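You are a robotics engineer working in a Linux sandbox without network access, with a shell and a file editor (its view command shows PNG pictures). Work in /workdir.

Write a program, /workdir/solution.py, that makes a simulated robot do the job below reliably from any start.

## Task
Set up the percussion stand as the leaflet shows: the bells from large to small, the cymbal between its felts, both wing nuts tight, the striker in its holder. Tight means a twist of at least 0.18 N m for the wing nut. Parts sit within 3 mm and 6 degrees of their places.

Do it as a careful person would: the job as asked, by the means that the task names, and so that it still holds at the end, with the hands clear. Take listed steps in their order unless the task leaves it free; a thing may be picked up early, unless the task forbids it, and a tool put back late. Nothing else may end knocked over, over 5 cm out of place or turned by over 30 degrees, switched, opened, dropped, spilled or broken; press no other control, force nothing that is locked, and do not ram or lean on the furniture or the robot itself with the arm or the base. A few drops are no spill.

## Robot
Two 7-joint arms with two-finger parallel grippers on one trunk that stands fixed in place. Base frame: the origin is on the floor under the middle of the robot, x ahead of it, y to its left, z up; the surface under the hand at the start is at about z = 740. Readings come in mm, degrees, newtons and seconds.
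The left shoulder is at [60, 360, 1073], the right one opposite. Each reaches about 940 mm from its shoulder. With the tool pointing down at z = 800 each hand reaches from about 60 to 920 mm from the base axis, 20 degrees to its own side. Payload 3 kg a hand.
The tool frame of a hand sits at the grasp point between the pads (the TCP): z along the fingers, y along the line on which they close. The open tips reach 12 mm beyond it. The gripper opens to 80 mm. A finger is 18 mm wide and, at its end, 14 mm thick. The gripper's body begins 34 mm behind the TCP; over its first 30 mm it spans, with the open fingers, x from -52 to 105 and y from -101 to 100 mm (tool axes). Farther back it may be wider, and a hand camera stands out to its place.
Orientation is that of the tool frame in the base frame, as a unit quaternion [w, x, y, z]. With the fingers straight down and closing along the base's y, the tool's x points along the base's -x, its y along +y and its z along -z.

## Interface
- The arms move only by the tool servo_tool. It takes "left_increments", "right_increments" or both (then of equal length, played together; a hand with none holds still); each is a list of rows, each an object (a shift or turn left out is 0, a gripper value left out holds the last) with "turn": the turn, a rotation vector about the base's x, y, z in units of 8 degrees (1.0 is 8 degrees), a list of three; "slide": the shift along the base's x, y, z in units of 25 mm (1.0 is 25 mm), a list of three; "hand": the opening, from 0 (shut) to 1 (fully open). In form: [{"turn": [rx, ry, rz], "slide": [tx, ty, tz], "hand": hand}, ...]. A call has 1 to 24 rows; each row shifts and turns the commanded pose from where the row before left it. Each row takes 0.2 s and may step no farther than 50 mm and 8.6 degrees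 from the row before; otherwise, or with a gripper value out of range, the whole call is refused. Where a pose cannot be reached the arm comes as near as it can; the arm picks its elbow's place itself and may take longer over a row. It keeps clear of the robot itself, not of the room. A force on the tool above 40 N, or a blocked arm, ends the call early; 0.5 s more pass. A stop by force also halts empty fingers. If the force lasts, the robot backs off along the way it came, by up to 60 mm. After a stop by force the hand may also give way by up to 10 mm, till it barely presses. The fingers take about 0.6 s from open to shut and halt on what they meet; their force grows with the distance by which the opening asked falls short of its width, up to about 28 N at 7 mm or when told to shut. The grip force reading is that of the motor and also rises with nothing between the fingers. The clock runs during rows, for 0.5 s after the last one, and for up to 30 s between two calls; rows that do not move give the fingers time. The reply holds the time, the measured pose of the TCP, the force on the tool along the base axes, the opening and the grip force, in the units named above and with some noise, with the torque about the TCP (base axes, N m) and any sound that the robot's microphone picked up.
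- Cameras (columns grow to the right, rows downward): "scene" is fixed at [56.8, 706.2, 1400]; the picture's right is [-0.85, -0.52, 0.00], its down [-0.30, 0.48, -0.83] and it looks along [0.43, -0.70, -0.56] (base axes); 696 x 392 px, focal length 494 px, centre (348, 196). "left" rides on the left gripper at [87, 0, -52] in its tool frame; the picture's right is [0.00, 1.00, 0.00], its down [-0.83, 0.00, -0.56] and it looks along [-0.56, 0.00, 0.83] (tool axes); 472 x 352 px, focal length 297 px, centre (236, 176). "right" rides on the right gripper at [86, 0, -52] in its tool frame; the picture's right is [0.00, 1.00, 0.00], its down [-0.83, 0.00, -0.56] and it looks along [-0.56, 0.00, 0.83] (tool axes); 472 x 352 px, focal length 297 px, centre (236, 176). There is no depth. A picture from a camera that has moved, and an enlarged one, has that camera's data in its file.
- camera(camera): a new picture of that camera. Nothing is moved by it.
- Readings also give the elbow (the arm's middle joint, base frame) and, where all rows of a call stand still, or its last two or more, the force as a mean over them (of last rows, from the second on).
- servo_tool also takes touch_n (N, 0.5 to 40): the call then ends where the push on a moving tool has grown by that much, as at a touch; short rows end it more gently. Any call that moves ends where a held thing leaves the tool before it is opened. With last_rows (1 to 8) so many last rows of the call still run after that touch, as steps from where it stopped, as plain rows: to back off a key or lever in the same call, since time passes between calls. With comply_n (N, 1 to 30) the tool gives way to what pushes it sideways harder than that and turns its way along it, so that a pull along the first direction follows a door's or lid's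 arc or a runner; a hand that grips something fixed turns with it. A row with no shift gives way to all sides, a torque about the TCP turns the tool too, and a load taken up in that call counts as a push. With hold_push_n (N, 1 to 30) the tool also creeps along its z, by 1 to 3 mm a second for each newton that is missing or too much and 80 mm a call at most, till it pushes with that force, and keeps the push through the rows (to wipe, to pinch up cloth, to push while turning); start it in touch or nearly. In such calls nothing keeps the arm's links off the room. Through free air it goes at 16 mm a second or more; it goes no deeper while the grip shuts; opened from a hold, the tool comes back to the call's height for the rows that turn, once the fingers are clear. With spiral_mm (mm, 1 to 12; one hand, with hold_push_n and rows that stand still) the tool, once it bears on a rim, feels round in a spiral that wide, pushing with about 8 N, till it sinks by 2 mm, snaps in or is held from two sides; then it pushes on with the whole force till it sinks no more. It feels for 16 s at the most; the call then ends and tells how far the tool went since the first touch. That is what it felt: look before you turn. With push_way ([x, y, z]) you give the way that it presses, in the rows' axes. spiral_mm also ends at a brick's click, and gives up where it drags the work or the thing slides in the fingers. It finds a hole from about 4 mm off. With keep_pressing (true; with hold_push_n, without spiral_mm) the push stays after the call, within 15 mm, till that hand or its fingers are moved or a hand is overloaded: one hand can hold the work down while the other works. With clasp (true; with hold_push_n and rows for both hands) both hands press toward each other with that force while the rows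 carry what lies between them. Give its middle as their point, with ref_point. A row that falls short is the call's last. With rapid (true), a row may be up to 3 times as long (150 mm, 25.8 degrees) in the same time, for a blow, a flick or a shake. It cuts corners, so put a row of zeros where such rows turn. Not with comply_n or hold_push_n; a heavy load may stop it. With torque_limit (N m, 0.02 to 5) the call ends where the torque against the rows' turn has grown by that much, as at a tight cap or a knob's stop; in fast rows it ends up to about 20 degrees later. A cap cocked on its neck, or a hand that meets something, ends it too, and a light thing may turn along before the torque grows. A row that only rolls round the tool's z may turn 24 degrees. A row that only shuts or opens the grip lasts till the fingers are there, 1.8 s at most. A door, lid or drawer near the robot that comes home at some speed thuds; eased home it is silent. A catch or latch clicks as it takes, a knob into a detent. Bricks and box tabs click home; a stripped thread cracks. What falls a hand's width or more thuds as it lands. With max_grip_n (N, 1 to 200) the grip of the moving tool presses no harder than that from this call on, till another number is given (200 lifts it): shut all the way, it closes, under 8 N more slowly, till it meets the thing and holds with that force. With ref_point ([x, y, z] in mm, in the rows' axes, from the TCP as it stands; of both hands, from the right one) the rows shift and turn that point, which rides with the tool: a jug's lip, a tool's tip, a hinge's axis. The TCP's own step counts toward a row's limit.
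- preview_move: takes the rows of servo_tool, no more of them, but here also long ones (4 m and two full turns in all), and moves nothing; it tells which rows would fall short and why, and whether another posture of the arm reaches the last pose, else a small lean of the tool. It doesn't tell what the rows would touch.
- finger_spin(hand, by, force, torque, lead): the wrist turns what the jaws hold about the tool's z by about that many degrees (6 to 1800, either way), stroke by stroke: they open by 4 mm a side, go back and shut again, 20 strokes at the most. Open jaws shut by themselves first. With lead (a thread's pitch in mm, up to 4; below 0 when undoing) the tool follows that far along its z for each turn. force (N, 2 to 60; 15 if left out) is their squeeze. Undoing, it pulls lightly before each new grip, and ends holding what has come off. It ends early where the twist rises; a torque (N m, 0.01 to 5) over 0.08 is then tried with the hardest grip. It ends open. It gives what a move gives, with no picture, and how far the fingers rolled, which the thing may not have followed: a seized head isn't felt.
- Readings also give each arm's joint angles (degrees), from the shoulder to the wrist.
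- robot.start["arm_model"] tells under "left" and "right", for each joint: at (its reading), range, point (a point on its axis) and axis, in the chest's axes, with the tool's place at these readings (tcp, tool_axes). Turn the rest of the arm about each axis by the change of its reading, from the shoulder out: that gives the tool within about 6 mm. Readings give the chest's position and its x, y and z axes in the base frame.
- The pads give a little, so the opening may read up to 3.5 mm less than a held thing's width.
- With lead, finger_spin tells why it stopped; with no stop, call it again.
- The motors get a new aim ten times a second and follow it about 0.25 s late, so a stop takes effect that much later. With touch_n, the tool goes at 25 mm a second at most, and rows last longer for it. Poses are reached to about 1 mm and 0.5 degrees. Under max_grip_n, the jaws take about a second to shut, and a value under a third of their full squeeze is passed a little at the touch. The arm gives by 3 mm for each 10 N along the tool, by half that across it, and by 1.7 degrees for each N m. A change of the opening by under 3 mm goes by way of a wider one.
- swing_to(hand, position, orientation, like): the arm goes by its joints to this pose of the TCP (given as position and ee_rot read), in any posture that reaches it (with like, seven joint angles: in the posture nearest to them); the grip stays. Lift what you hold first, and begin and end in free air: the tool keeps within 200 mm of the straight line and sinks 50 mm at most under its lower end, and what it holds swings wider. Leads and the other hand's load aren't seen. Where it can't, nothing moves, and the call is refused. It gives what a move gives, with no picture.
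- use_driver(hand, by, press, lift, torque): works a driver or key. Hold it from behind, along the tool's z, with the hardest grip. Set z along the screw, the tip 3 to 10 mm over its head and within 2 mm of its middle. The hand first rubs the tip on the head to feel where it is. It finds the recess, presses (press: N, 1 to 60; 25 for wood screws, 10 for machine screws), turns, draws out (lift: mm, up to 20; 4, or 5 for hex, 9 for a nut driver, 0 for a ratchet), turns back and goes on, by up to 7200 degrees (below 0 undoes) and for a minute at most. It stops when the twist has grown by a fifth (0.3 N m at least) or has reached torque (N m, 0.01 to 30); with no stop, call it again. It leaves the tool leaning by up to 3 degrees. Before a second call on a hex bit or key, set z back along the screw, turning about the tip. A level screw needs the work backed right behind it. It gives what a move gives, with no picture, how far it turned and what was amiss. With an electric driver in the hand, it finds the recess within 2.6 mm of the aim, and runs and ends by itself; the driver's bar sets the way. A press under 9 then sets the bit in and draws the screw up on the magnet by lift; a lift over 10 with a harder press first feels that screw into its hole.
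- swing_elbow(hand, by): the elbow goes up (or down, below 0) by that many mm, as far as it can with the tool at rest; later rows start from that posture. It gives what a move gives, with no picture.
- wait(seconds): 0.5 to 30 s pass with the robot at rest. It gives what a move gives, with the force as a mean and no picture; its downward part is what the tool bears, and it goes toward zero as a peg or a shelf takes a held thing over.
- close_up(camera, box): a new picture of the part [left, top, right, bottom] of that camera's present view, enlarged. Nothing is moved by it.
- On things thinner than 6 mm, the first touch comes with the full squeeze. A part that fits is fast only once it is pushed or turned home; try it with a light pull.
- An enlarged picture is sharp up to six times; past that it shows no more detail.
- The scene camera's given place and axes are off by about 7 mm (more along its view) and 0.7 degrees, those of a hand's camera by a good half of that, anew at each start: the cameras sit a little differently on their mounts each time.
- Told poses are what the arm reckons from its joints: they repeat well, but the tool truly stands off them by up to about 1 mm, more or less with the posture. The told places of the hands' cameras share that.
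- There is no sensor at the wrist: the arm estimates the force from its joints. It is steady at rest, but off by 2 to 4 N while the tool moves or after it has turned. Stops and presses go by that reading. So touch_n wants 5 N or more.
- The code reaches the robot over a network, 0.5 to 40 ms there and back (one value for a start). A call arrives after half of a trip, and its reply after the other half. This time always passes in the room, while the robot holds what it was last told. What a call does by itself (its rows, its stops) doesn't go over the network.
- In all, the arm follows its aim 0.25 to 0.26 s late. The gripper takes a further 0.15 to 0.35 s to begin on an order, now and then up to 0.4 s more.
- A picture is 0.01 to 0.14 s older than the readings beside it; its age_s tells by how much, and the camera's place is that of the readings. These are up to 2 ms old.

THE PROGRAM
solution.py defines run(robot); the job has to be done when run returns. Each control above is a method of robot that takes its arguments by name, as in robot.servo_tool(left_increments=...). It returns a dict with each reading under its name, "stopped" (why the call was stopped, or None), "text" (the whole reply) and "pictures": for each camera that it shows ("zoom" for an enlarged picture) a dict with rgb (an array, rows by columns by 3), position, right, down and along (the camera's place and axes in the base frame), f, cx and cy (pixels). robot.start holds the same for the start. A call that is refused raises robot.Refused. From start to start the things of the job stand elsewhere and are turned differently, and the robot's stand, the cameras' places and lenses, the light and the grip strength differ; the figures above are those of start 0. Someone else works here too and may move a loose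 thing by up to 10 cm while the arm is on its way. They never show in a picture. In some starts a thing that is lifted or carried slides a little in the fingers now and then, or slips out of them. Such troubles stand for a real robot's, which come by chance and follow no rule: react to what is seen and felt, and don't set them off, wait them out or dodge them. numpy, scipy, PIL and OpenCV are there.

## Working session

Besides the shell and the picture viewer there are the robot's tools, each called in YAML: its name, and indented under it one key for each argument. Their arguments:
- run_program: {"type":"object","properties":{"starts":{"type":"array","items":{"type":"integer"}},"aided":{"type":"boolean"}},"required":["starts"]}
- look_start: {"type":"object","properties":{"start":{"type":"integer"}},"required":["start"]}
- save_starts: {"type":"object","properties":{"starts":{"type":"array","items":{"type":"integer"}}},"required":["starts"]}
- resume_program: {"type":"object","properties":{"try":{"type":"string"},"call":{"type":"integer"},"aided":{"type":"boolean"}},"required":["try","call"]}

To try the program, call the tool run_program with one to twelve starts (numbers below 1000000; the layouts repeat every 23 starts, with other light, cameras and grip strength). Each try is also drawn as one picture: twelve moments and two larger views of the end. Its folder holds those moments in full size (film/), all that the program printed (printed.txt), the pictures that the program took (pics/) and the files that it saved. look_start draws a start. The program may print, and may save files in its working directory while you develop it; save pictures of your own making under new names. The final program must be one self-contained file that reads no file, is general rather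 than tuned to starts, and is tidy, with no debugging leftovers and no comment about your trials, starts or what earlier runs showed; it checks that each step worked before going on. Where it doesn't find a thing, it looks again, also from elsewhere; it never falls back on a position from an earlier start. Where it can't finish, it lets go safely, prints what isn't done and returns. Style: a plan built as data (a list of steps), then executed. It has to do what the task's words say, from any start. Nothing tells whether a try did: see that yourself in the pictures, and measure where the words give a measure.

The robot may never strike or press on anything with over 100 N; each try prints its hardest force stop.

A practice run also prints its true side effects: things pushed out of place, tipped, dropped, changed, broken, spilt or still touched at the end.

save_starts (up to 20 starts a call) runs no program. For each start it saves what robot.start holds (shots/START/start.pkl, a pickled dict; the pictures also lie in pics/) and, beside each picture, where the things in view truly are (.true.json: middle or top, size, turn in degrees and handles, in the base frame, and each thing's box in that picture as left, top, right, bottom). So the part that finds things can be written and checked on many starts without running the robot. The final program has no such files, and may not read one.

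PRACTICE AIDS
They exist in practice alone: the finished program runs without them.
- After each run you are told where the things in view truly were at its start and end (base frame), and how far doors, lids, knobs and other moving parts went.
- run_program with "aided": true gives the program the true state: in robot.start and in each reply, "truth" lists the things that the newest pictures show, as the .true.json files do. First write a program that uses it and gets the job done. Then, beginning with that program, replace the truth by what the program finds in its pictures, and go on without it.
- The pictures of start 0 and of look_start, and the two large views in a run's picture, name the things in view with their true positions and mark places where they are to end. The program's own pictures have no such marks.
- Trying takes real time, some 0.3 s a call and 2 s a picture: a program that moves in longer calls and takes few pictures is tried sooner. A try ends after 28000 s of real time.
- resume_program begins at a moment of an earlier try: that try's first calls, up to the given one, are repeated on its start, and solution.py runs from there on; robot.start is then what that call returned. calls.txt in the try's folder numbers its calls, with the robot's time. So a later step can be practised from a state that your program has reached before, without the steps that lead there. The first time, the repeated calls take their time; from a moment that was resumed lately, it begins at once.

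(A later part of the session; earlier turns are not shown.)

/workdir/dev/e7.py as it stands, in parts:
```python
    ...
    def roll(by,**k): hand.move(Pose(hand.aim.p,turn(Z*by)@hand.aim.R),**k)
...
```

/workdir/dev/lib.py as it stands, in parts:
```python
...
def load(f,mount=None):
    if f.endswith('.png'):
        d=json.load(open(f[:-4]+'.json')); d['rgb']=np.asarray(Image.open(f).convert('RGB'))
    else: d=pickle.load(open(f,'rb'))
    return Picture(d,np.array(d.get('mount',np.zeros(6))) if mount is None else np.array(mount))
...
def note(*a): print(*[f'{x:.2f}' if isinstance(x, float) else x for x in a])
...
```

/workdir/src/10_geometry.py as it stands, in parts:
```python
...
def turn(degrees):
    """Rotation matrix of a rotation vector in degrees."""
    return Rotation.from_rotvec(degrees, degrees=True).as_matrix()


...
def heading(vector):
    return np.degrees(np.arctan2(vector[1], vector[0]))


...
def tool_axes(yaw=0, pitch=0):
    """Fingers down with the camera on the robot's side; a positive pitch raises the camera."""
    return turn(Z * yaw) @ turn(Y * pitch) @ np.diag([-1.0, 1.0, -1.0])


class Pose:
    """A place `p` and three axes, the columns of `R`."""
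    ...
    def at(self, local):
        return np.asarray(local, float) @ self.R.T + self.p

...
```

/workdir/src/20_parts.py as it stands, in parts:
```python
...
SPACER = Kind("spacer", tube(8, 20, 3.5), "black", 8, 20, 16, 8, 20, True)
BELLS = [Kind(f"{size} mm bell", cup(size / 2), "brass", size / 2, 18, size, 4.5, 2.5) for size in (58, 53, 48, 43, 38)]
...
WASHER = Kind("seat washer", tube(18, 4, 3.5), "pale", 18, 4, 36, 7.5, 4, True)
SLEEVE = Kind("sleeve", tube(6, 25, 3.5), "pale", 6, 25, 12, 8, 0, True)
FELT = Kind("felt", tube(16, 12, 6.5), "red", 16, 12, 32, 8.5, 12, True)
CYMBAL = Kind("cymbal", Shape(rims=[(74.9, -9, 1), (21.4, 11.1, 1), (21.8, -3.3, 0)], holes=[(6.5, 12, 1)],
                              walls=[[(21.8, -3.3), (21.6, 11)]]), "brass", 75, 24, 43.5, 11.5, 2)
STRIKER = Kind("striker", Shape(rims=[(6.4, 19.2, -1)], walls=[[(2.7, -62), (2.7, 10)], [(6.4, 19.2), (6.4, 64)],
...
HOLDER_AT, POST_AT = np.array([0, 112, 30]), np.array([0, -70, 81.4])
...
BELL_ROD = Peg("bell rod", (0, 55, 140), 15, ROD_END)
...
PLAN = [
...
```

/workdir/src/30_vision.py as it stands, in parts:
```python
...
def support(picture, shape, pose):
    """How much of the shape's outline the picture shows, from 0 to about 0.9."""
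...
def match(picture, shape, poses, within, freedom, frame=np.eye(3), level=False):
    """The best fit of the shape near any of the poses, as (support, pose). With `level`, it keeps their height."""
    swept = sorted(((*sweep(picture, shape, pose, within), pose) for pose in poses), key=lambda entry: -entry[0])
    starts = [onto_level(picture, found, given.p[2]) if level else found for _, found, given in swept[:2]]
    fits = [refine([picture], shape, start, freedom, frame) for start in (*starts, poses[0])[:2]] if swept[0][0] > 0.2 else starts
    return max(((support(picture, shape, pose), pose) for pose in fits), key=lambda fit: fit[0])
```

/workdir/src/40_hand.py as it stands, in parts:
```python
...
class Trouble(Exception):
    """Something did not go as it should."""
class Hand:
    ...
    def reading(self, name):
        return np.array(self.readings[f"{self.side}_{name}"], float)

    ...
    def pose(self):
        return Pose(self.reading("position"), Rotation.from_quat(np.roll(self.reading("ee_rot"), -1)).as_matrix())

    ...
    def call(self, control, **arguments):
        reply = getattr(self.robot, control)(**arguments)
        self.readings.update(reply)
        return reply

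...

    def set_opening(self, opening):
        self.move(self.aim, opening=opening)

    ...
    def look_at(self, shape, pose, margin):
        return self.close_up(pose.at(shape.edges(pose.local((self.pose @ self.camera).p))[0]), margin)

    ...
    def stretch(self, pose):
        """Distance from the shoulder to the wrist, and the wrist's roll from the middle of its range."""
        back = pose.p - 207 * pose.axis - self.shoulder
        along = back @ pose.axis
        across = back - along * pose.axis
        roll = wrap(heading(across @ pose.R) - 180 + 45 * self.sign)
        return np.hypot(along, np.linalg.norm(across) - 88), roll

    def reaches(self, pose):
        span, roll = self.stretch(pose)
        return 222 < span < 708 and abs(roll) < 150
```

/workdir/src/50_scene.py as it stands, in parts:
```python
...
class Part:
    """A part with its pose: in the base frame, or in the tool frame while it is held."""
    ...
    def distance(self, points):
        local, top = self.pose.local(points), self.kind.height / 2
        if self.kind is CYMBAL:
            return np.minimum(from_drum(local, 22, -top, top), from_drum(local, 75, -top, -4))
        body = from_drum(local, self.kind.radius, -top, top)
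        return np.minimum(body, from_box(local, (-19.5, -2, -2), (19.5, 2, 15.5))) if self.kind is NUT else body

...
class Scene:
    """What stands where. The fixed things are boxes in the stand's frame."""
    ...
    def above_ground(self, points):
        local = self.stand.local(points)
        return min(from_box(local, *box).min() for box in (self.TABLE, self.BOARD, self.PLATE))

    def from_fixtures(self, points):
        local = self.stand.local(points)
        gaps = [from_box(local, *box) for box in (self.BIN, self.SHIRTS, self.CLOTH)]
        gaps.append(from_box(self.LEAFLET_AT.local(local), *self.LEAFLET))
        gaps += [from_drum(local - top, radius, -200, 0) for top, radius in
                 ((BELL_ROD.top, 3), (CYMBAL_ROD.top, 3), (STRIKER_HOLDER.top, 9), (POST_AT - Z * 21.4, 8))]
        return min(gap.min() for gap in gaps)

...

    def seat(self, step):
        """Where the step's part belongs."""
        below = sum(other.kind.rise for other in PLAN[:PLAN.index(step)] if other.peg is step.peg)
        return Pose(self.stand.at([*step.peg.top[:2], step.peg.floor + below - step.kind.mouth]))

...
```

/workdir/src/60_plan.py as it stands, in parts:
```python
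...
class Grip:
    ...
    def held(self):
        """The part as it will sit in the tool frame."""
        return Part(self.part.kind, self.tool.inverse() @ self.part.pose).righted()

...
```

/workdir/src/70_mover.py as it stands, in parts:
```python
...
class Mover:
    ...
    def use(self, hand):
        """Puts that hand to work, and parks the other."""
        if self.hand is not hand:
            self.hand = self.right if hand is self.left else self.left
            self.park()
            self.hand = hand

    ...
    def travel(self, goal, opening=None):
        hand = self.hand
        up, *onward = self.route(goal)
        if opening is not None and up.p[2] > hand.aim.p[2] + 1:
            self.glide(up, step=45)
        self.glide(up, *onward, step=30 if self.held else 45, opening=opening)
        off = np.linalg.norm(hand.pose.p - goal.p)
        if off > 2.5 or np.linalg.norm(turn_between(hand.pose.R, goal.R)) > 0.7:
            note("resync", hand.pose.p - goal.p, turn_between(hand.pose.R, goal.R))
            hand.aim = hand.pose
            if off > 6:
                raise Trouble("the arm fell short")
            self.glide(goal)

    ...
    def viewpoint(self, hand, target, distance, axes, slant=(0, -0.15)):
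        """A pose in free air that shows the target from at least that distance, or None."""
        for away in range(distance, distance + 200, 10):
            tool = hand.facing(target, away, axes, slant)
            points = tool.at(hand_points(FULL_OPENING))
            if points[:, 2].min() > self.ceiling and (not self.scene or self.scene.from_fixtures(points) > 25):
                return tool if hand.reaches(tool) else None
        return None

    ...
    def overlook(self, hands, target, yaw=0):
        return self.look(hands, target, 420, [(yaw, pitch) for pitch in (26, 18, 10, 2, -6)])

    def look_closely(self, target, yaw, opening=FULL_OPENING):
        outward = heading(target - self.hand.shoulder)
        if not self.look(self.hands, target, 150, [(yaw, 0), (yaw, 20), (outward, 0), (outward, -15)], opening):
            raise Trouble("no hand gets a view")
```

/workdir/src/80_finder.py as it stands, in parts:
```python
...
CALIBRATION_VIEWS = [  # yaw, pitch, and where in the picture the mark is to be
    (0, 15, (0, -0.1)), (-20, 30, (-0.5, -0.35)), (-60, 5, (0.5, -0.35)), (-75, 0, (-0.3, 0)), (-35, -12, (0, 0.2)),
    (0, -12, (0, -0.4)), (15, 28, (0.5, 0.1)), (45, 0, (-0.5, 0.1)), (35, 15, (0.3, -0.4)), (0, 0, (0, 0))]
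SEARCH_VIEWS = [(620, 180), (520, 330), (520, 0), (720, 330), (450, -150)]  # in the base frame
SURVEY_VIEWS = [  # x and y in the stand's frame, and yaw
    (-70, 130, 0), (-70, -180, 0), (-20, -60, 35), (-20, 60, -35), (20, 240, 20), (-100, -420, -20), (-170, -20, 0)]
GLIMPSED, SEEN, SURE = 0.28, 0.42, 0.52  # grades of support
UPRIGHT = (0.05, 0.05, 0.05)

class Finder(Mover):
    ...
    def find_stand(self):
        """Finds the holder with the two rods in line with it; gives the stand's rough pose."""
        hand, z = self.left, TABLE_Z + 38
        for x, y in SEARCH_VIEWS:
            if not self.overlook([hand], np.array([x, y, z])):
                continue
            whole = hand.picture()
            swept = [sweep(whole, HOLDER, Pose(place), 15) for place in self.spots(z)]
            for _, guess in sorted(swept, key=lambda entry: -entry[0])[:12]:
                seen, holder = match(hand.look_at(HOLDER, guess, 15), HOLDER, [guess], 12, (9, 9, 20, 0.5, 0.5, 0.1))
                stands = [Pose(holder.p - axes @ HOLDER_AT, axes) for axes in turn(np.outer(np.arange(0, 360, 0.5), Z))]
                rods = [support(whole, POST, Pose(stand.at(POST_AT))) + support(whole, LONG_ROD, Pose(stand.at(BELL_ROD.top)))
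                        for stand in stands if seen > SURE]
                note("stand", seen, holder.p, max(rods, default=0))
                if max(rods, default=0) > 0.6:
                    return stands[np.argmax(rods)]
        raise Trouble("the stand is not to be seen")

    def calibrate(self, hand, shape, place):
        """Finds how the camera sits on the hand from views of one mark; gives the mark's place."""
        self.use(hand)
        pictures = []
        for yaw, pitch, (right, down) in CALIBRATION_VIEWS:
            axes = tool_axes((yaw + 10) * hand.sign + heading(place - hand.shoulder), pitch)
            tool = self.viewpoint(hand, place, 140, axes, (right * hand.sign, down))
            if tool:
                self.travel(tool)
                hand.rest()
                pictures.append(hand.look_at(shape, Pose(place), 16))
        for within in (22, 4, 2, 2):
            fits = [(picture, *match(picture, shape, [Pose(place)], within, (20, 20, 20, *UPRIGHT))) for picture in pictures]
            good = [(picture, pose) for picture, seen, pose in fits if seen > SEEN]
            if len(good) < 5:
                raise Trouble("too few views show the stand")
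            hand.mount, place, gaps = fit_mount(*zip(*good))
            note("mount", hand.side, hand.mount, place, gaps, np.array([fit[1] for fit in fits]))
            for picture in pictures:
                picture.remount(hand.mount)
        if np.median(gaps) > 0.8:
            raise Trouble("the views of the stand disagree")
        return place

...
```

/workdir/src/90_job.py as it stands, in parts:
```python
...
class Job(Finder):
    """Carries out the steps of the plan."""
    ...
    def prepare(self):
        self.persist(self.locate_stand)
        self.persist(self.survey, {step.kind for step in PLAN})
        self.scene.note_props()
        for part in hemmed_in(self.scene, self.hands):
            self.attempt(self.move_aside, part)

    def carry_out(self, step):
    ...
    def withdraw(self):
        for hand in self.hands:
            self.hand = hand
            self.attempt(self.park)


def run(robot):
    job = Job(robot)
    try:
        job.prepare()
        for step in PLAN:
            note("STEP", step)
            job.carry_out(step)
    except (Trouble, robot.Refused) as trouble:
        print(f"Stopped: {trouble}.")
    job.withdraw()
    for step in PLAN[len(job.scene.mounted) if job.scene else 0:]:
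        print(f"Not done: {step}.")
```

```bash
cd /workdir && python - <<'E'
p='src/50_scene.py'; s=open(p).read()
s=s.replace('''    def seat(self, step):''','''    def explains(self, place, eye):
        """Whether the line of sight through the place meets something known, or misses the table."""
        sight = place + np.outer(np.arange(-20, 160, 4), (eye - place) / (eye - place)[2])
        if self.above_ground(sight) > 3 or self.from_fixtures(sight) < 1:
            return True
        known = [part for part in (*self.loose, *self.mounted.values()) if part.support > SURE]
        return any(part.distance(sight).min() < 3 for part in known)

    def seat(self, step):''')
open(p,'w').write(s)
p='src/80_finder.py'; s=open(p).read()
s=s.replace("GLIMPSED, SEEN, SURE = 0.28, 0.42, 0.52  # grades of support\n","")
a=s.index("                stands = [Pose(holder.p"); b=s.index('        raise Trouble("the stand is not to be seen")')
s=s[:a]+'''                if seen < SURE:
                    continue
                stand = max((Pose(holder.p - axes @ HOLDER_AT, axes) for axes in turn(np.outer(np.arange(0, 360, 0.5), Z))),
                            key=lambda stand: support(whole, POST, Pose(stand.at(POST_AT)))
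                            + support(whole, LONG_ROD, Pose(stand.at(BELL_ROD.top))))
                post = Pose(stand.at(POST_AT))
                also, _ = match(hand.look_at(POST, post, 15), POST, [post], 12, (9, 9, 9, 0.5, 0.5, 0.1))
                note("stand", seen, also, holder.p)
                if also > SEEN and seen + also > 2.2 * SURE:
                    return stand
'''+s[b:]
open(p,'w').write(s)
p='src/30_vision.py'; s=open(p).read()
s=s.replace("pictures\n\n\nclass Picture","pictures\n\nGLIMPSED, SEEN, SURE = 0.28, 0.42, 0.52  # grades of an outline's support\n\n\nclass Picture")
open(p,'w').write(s)
p='src/70_mover.py'; s=open(p).read()
s=s.replace('''            if points[:, 2].min() > self.ceiling and (not self.scene or self.scene.from_fixtures(points) > 25):
                return tool if hand.reaches(tool) else None
''','''            if hand.reaches(tool) and points[:, 2].min() > self.ceiling:
                if not self.scene or self.scene.from_fixtures(points) > 25:
                    return tool
''')
s=s.replace('''        off = np.linalg.norm(hand.pose.p - goal.p)
''','''        hand.straighten()
        off = np.linalg.norm(hand.pose.p - goal.p)
''')
open(p,'w').write(s)
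p='src/40_hand.py'; s=open(p).read()
s=s.replace('''    def set_opening(''','''    def straighten(self):
        """Raises the elbow if it has wandered to a side."""
        _, lean, twist = self.reading("joint angles")[:3]
        if lean > 12 and abs(twist) > 30 and abs(lean * twist) > 900:
            self.call("swing_elbow", hand=self.side, by=150)

    def set_opening(''')
open(p,'w').write(s)
p='src/90_job.py'; s=open(p).read()
s=s.replace('''    for step in PLAN[len(job.scene.mounted) if job.scene else 0:]:
        print(f"Not done: {step}.")
''','''    undone = PLAN[len(job.scene.mounted) if job.scene else 0:]
    print("Not done: " + "; ".join(map(str, undone)) if undone else "The stand is set up.")
''')
open(p,'w').write(s)
E
cat > dev/dry.py <<'E'
"""Dry run of the flow with ideal kinematics and no vision."""
from lib import *
import lib
VERB=len(sys.argv)>2; EV=[]
def nt(*a):
    if a[0] in('SETBACK','set down'): EV.append(f'{a[0]} {a[1]}'+(f' p{a[3]:.0f} z{a[4][2]:.1f}' if len(a)>2 else ''))
    if a[0]=='take': EV.append(a[2][0].upper()+(f'{a[5]:.0f}' if a[5]>4 else '')+('t' if a[1]=='wing nut' and a[6]>40 else ''))
    if VERB and a[0] in('take','set down','STEP'): print(*a)
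lib.note=nt
class Fake:
    class Refused(Exception): pass
    def __init__(s,n):
        s.start=pickle.load(open(f'../shots/{n}/start.pkl','rb')); s.r={k:v for k,v in s.start.items() if k!='pictures'}; s.n=0; s.t=0; s.k=0; s.minc=99
    def camera(s,camera): return s.start
    def wait(s,seconds): s.t+=seconds; return dict(s.r,stopped=None)
    def go(s,side,rows):
        p=np.array(s.r[side+'_position']); R=Rotation.from_quat(np.roll(s.r[side+'_ee_rot'],-1)).as_matrix()
        for r in rows: p=p+25*np.array(r['slide']); R=turn(8*np.array(r['turn']))@R; yield Pose(p,R)
    def preview_move(s,**k):
        (key,rows),=k.items(); side=key[:-11]; h=getattr(s.job,side); assert len(rows)<=24
        return {'text':'' if all(200<h.stretch(q)[0]<716 and abs(h.stretch(q)[1])<162 for q in s.go(side,rows)) else 'fall short'}
    def servo_tool(s,**k):
        key=[a for a in k if 'incr' in a][0]; side=key[:-11]; rows=k[key]; s.n+=1; s.t+=.2*len(rows)+.5; h=getattr(s.job,side); st=None
        for r in rows:
            assert np.linalg.norm(r['slide'])<=2 and np.linalg.norm(r['turn'])<=8.6/8
            if 'hand' in r: s.r[side+'_opening']=r['hand']*80 or s.width
        for q in s.go(side,rows):
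            sp,ro=h.stretch(q)
            if sp>716 or sp<200 or abs(ro)>162: EV.append(f'SHORT{sp:.0f},{ro:.0f}')
        s.r[side+'_position']=q.p; s.r[side+'_ee_rot']=np.roll(Rotation.from_matrix(q.R).as_quat(),1); s.r[side+'_wrist_torque']=[0,0,0]
        if 'torque_limit' in k:
            s.k+=1; s.width=16
            if s.k%3==0: st='torque'; s.r[side+'_wrist_torque']=[0,0,.8]
        return dict(s.r,stopped=st)
class Dry(Job):
    def locate_stand(s):
        s.scene=Scene(Pose(s.o+[540,40,748]))
        EV.append('find'+''.join(str(int(s.overlook([s.left],np.array([x,y,778])))) for x,y in SEARCH_VIEWS[:1]))
        for hand,at in((s.left,HOLDER_AT),(s.right,POST_AT)):
            place=s.scene.stand.at(at); n=0; s.use(hand)
            for yaw,pitch,(right,down) in CALIBRATION_VIEWS:
                tool=s.viewpoint(hand,place,140,tool_axes((yaw+10)*hand.sign+heading(place-hand.shoulder),pitch),(right*hand.sign,down))
                if tool: n+=1; s.travel(tool)
            EV.append(f'cal{n}')
    def survey(s,kinds):
        EV.append('sv'+''.join(str(int(s.overlook(sorted(s.hands,key=lambda h:-h.sign*y),s.scene.stand.at([x,y,0]),yaw))) for x,y,yaw in SURVEY_VIEWS))
        s.scene.loose=s.parts
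    def recheck(s,part,within): return 0*X
    def sight_guide(s,step): pass
    def measure_held(s): pass
    def close_on(s,grip): s.robot.width=grip.held.width-1; Job.close_on(s,grip)
    def find_on_peg(s,step): s.look_closely(s.scene.seat(step).p,s.hand.yaw(s.hand.aim)); return Part(step.kind,s.scene.seat(step))
for n in eval(sys.argv[1]):
    T={}
    for f in glob.glob(f'../shots/{n}/pics/*.true.json'):
        for t in json.load(open(f))['things']:
            if 'centre' in t: T[t['name'],tuple(t['centre'])]=t
    rb=Fake(n); job=rb.job=Dry(rb); job.parts=[]; rng=np.random.default_rng(n); EV.clear(); t0=time.time()
    for t in T.values():
        k={'bell spacer':SPACER,'seat washer':WASHER,'cymbal sleeve':SLEEVE,'cymbal felt':FELT,'china cymbal':CYMBAL,'bell striker':STRIKER}.get(t['name'])
        if t['name']=='cup bell': k=min(BELLS,key=lambda b:abs(b.grip_width-max(t['size'])))
        if k: job.parts.append(Part(k,Pose(t['centre'],turn(Z*(t['yaw']+90))@turn(Y*90) if t.get('tilt',0)>45 else np.eye(3))))
        if k is STRIKER: job.o=np.array(t['centre'])*[1,1,0]-[614,217,0]
    for y0,y1 in((80,150),(-80,20)):
        while True:
            p=job.o+[rng.uniform(425,465),rng.uniform(y0,y1),754.5]
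            if min(q.distance(p) for q in job.parts)>32: break
        job.parts.append(Part(NUT,Pose(p,turn(Z*rng.uniform(0,180)))))
    cnt=len(job.parts)
    try:
        job.prepare(); EV.append('|')
        for step in PLAN: job.carry_out(step)
        job.withdraw()
    except Trouble as e: EV.append(f'STOP {e}')
    print(n,cnt,f'{time.time()-t0:.0f}s',f'{rb.t:.0f}',' '.join(k for k,_ in itertools.groupby(EV,key=lambda e:e[:5] if e[:5]=='SHORT' else e))[:400],flush=True)
E
cd dev; python dry.py "range(0,23,2)" 2>&1 | grep -v ^Setback > /tmp/a.txt & python dry.py "range(1,23,2)" 2>&1 | grep -v ^Setback > /tmp/b.txt; wait; cat /tmp/a.txt /tmp/b.txt
```

```text
0 18 29s 536 find1 cal9 sv1111111 | R L R L
2 18 39s 216 find1 cal6 sv1111111 | L SHORT L20 L SETBACK no hand gets at the spacer STOP it failed again and again
4 18 72s 555 find1 cal9 cal8 sv1111111 | R L20 L L15 set down wing nut p15 z1.0 L
6 18 39s 554 find1 cal8 cal7 sv1111111 R set down wing nut p0 z1.0 | R L L20 L R L
8 18 15s 74 find1 cal6 sv1111111 | SETBACK no hand gets at the spacer STOP it failed again and again
10 18 33s 220 find1 cal6 cal7 sv1111111 | R L R L SETBACK no hand gets at the spacer STOP it failed again and again
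12 18 26s 535 find1 cal9 sv1111111 | R L R L
14 18 50s 534 find1 cal7 cal5 sv1111111 | L R L
16 18 37s 536 find1 cal7 cal5 sv1111111 | L L15 L L15 L R15 L
18 18 25s 540 find1 cal9 sv1111111 | R L R L
20 18 28s 556 find1 cal9 cal7 sv1111111 Rt set down wing nut p0 z1.0 | R L R L
22 18 29s 543 find1 cal9 cal5 sv1111111 L set down wing nut p0 z1.0 | L
1 18 33s 535 find1 cal9 cal8 sv1111111 | R L
3 18 30s 538 find1 cal9 cal5 sv1111111 | L R L
5 18 33s 558 find1 cal9 sv1111111 R set down wing nut p0 z1.0 | R L R L R
7 18 25s 217 find1 cal9 sv1111111 | R L SETBACK no hand gets at the spacer STOP it failed again and again
9 18 58s 557 find1 cal6 cal7 sv1111111 | R L R15 R L R R15 set down wing nut p15 z1.0 R L
11 18 37s 263 find1 cal9 cal7 sv1111111 | L SETBACK no hand gets at the spacer STOP it failed again and again
13 18 27s 523 find1 cal9 cal5 sv1111111 | L
15 18 34s 550 find1 cal9 cal7 sv1111111 | R L L15 set down wing nut p15 z1.0 L
17 18 50s 571 find1 cal7 cal5 sv1111111 L15 set down sleeve p15 z1.0 Lt set down wing nut p0 z1.0 | L L15 L L15 L R L
19 18 32s 190 find1 cal10 cal6 sv1111111 R set down wing nut p0 z1.0 | L SETBACK no hand gets at the spacer STOP it failed again and again
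21 18 42s 545 find1 cal7 cal5 sv1111111 | L L15 L R15 L R15 L
```

```bash
cd /workdir; wc -l src/*.py dev/*.py; cat src/00_head.py src/10_geometry.py src/20_parts.py
```

```text
    12 src/00_head.py
   123 src/10_geometry.py
   115 src/20_parts.py
   202 src/30_vision.py
   158 src/40_hand.py
   190 src/50_scene.py
   162 src/60_plan.py
    96 src/70_mover.py
   176 src/80_finder.py
   275 src/90_job.py
    41 dev/ba.py
    48 dev/base.py
    33 dev/dbg.py
    75 dev/dry.py
    35 dev/e1.py
    15 dev/e2.py
     6 dev/e3.py
     4 dev/e4.py
    12 dev/e5.py
    16 dev/e6.py
     8 dev/e7.py
     6 dev/e8.py
    17 dev/fd.py
    10 dev/full.py
    27 dev/lib.py
    20 dev/mont.py
    23 dev/quick.py
    38 dev/t1.py
    13 dev/t2.py
    21 dev/t3.py
    31 dev/t4.py
    26 dev/t5.py
     9 dev/t6.py
     5 dev/t7.py
    11 dev/t8.py
     8 dev/tq.py
    44 dev/tri.py
     9 dev/v.py
  2120 total
"""Sets up the percussion stand as its leaflet shows. Lengths are in mm, angles in degrees."""

import itertools
from dataclasses import dataclass

import cv2
import numpy as np
from numpy.lib.stride_tricks import sliding_window_view
from scipy.ndimage import gaussian_filter1d
from scipy.optimize import least_squares
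from scipy.spatial.transform import Rotation

# ---------------------------------------------------------------- geometry

X, Y, Z = np.eye(3)
TABLE_Z = 740


def unit(vector):
    return vector / np.linalg.norm(vector, axis=-1, keepdims=True)


def flat(vector):
    """Length of a vector's level part."""
    return np.hypot(vector[..., 0], vector[..., 1])


def turn(degrees):
    """Rotation matrix of a rotation vector in degrees."""
    return Rotation.from_rotvec(degrees, degrees=True).as_matrix()


def turn_between(start, end):
    return Rotation.from_matrix(end @ start.T).as_rotvec(degrees=True)


def turn_onto(start, end):
    """The smallest rotation that takes one direction to another."""
    return Rotation.align_vectors([end], [start])[0].as_matrix()


def angle(one, other):
    return np.degrees(np.arccos(np.clip(one @ other, -1, 1)))


def heading(vector):
    return np.degrees(np.arctan2(vector[1], vector[0]))


def wrap(degrees, period=360):
    return (degrees + period / 2) % period - period / 2


def tool_axes(yaw=0, pitch=0):
    """Fingers down with the camera on the robot's side; a positive pitch raises the camera."""
    return turn(Z * yaw) @ turn(Y * pitch) @ np.diag([-1.0, 1.0, -1.0])


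class Pose:
    """A place `p` and three axes, the columns of `R`."""

    def __init__(self, p, R=None):
        self.p = np.array(p, float)
        self.R = np.eye(3) if R is None else R

    def __matmul__(self, other):
        return Pose(self.at(other.p), self.R @ other.R)

    def at(self, local):
        return np.asarray(local, float) @ self.R.T + self.p

    def local(self, points):
        return (points - self.p) @ self.R

    def inverse(self):
        return Pose(-self.p @ self.R, self.R.T)

    def shifted(self, by):
        return Pose(self.p + by, self.R)

    @property
    def axis(self):
        return self.R[:, 2]


class Shape:
    """A turned body, described by the edges that a camera sees of it.

    rims: (radius, z, face), edges between the wall and an end that faces up (1), down (-1) or is absent (0).
    holes: (radius, z, face), circles within an end.
    walls: profiles of (radius, z), bottom to top.
    creases: (from, to, normal, normal), straight edges between two flat faces.
    """

    def __init__(self, rims=(), holes=(), walls=(), creases=()):
        self.rims, self.holes, self.creases = rims, holes, creases
        self.walls = [np.array(wall, float) for wall in walls]
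        ends = [np.hypot(r, z) for r, z, _ in rims] + [np.hypot(*wall.T).max() for wall in self.walls]
        self.reach = max(ends + [np.linalg.norm(crease[0]) for crease in creases])

    def edges(self, eye):
        """Points and tangents of the edges seen from `eye`, all in the body's frame."""
        points, tangents = [], []
        facing = np.arctan2(eye[1], eye[0])
        for circles, count, has_wall in ((self.rims, 48, True), (self.holes, 32, False)):
            a = facing + (np.arange(count) + 0.5) * 2 * np.pi / count
            out = np.c_[np.cos(a), np.sin(a), 0 * a]
            for radius, z, face in circles:
                ring = out * radius + Z * z
                sight = unit(eye - ring)
                seen = (face * sight[:, 2] > 0.08) | (has_wall & ((sight * out).sum(1) > 0))
                points.append(ring[seen])
                tangents.append(np.cross(Z, out[seen]))
        for wall in self.walls:
            run = np.r_[0, np.cumsum(np.hypot(*np.diff(wall, axis=0).T))]
            side_on = flat(eye) / np.linalg.norm(eye)
            count = int(np.clip(10 * run[-1] * side_on / wall[:, 0].max(), 0, 24)) if len(wall) == 2 else 24
            stations = (np.arange(count) + 0.5) * run[-1] / max(count, 1)
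            r, z = (np.interp(stations, run, column) for column in wall.T)
            dr, dz = (np.interp(stations, run, np.gradient(column, run)) for column in wall.T)
            cosine = (r + dr / np.maximum(dz, 1e-6) * (eye[2] - z)) / max(flat(eye), 1e-6)
            seen = np.abs(cosine) < 1
            for side in (1, -1):
                a = facing + side * np.arccos(cosine[seen])
                out = np.c_[np.cos(a), np.sin(a), 0 * a]
                limb = out * r[seen, None] + Z * z[seen, None]
                points.append(limb)
                tangents.append(unit(np.cross(out * dz[seen, None] - Z * dr[seen, None], eye - limb)))
        for start, end, *normals in self.creases:
            if max(normal @ (eye - start) for normal in normals) > 0:
                count = max(2, int(np.linalg.norm(np.cross(end - start, unit(eye))) / 1.3))
                points.append(start + np.outer((np.arange(count) + 0.5) / count, end - start))
                tangents.append(np.tile(unit(end - start), (count, 1)))
        return np.vstack(points), np.vstack(tangents)

# ---------------------------------------------------------------- the kit


def tube(radius, height, bore, creases=()):
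    top = height / 2
    return Shape(rims=[(radius, top, 1), (radius, -top, -1)], holes=[(bore, top, 1), (bore, -top, -1)],
                 walls=[[(radius, -top), (radius, top)]], creases=creases)


def rounded(radius, top, corner):
    """The profile of a rounded upper edge."""
    a = np.linspace(0, np.pi / 2, 9)
    return list(zip(radius - corner * (1 - np.cos(a)), top - corner * (1 - np.sin(a))))


def cup(radius):
    return Shape(rims=[(radius, -9, -1)], holes=[(3.5, 9, 1), (radius - 2.5, -9, -1)],
                 walls=[[(radius, -9), *rounded(radius, 9, 9.7)]])


def wings():
    """The edges of a wing nut's two wings, which stand along its x."""
    corners = [(5.5, 6.5), (12, 15.2), (16.5, 14.8), (19.3, 13), (18, 1.3), (8.5, -2.2)]
    creases = []
    for (x0, z0), (x1, z1) in zip(corners, corners[1:]):
        for wing, side in itertools.product((1, -1), repeat=2):
            rim = unit(np.array([wing * (z0 - z1), 0, x1 - x0]))
            creases.append((np.array([wing * x0, 1.8 * side, z0]), np.array([wing * x1, 1.8 * side, z1]), side * Y, rim))
    return creases


@dataclass(frozen=True, eq=False)
class Kind:
    """A sort of part. Its frame sits at half its height, with z along its bore."""

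    name: str
    shape: Shape
    colour: str
    radius: float
    height: float
    grip_width: float
    grip_z: float  # where the TCP is in a grip from above
    rise: float  # what it adds to the height of a stack
    reversible: bool = False
    side_grip_z: float = 0  # where it is gripped when it lies on its side

    @property
    def mouth(self):
        """The height, in its own frame, at which it meets its peg and at which it rests."""
        return self.height / 2 - (self.rise or self.height)


SPACER = Kind("spacer", tube(8, 20, 3.5), "black", 8, 20, 16, 8, 20, True)
BELLS = [Kind(f"{size} mm bell", cup(size / 2), "brass", size / 2, 18, size, 4.5, 2.5) for size in (58, 53, 48, 43, 38)]
NUT = Kind("wing nut", tube(8.5, 13, 3.3, wings()), "pale", 8.5, 13, 17, 9, 13, side_grip_z=8)
WASHER = Kind("seat washer", tube(18, 4, 3.5), "pale", 18, 4, 36, 7.5, 4, True)
SLEEVE = Kind("sleeve", tube(6, 25, 3.5), "pale", 6, 25, 12, 8, 0, True)
FELT = Kind("felt", tube(16, 12, 6.5), "red", 16, 12, 32, 8.5, 12, True)
CYMBAL = Kind("cymbal", Shape(rims=[(74.9, -9, 1), (21.4, 11.1, 1), (21.8, -3.3, 0)], holes=[(6.5, 12, 1)],
                              walls=[[(21.8, -3.3), (21.6, 11)]]), "brass", 75, 24, 43.5, 11.5, 2)
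STRIKER = Kind("striker", Shape(rims=[(6.4, 19.2, -1)], walls=[[(2.7, -62), (2.7, 10)], [(6.4, 19.2), (6.4, 64)],
                                                               rounded(6.4, 67.5, 3)]), "brass", 6.5, 135, 13, 50, 0, side_grip_z=45)
WING_SPAN = 38.5
PROP_HEIGHT = 4
THREAD_LENGTH = 17.5
THREAD_PITCH = 1
TIGHT = 0.18  # N m

HOLDER = tube(9, 30, 3.4)
ROD_END = Shape(rims=[(1.9, 0, 1)], walls=[[(3, -10), (3, -1.8), (1.9, 0)]])
SLEEVE_END = Shape(rims=[(6, 0, 1)], walls=[[(6, -10), (6, 0)]])
HOLDER_END = Shape(rims=[(9, 0, 1), (9, -30, 0)], holes=[(3.4, 0, 1)], walls=[[(9, -30), (9, 0)]])
LONG_ROD = Shape(rims=[(2, 0, 1), (3, -17.5, 0)], walls=[[(3, -125), (3, -60)], [(3, -60), (3, -1.5)]])
POST = Shape(rims=[(2, 21.3, 1), (3, 3.8, 0), (7.9, -21.5, 1)], walls=[[(3, -20), (3, 19.8)], [(8, -45), (8, -22)]])

# Places in the stand's frame: its origin is on the board under the middle of its plate, the holder is toward y.
HOLDER_AT, POST_AT = np.array([0, 112, 30]), np.array([0, -70, 81.4])


@dataclass(frozen=True, eq=False)
class Peg:
    """A place on the stand that takes parts: its upper end, and the height on which the first part rests."""

    name: str
    top: tuple
    floor: float
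    end: Shape


BELL_ROD = Peg("bell rod", (0, 55, 140), 15, ROD_END)
CYMBAL_ROD = Peg("cymbal rod", (0, -70, 102.7), 60, ROD_END)
STRIKER_HOLDER = Peg("holder", (0, 112, 45), 15, HOLDER_END)


@dataclass(frozen=True, eq=False)
class Step:
    action: str
    kind: Kind
    peg: Peg
    over_sleeve: bool = False

    def __str__(self):
        return f"{self.kind.name} on the {self.peg.name}"


PLAN = [
    *(Step("slide_down", kind, BELL_ROD) for bell in BELLS for kind in (SPACER, bell)),
    Step("screw_down", NUT, BELL_ROD),
    Step("slide_down", WASHER, CYMBAL_ROD),
    Step("slide_down", SLEEVE, CYMBAL_ROD),
    *(Step("slide_down", kind, CYMBAL_ROD, over_sleeve=True) for kind in (FELT, CYMBAL, FELT)),
    Step("screw_down", NUT, CYMBAL_ROD),
    Step("slide_down", STRIKER, STRIKER_HOLDER),
]
```

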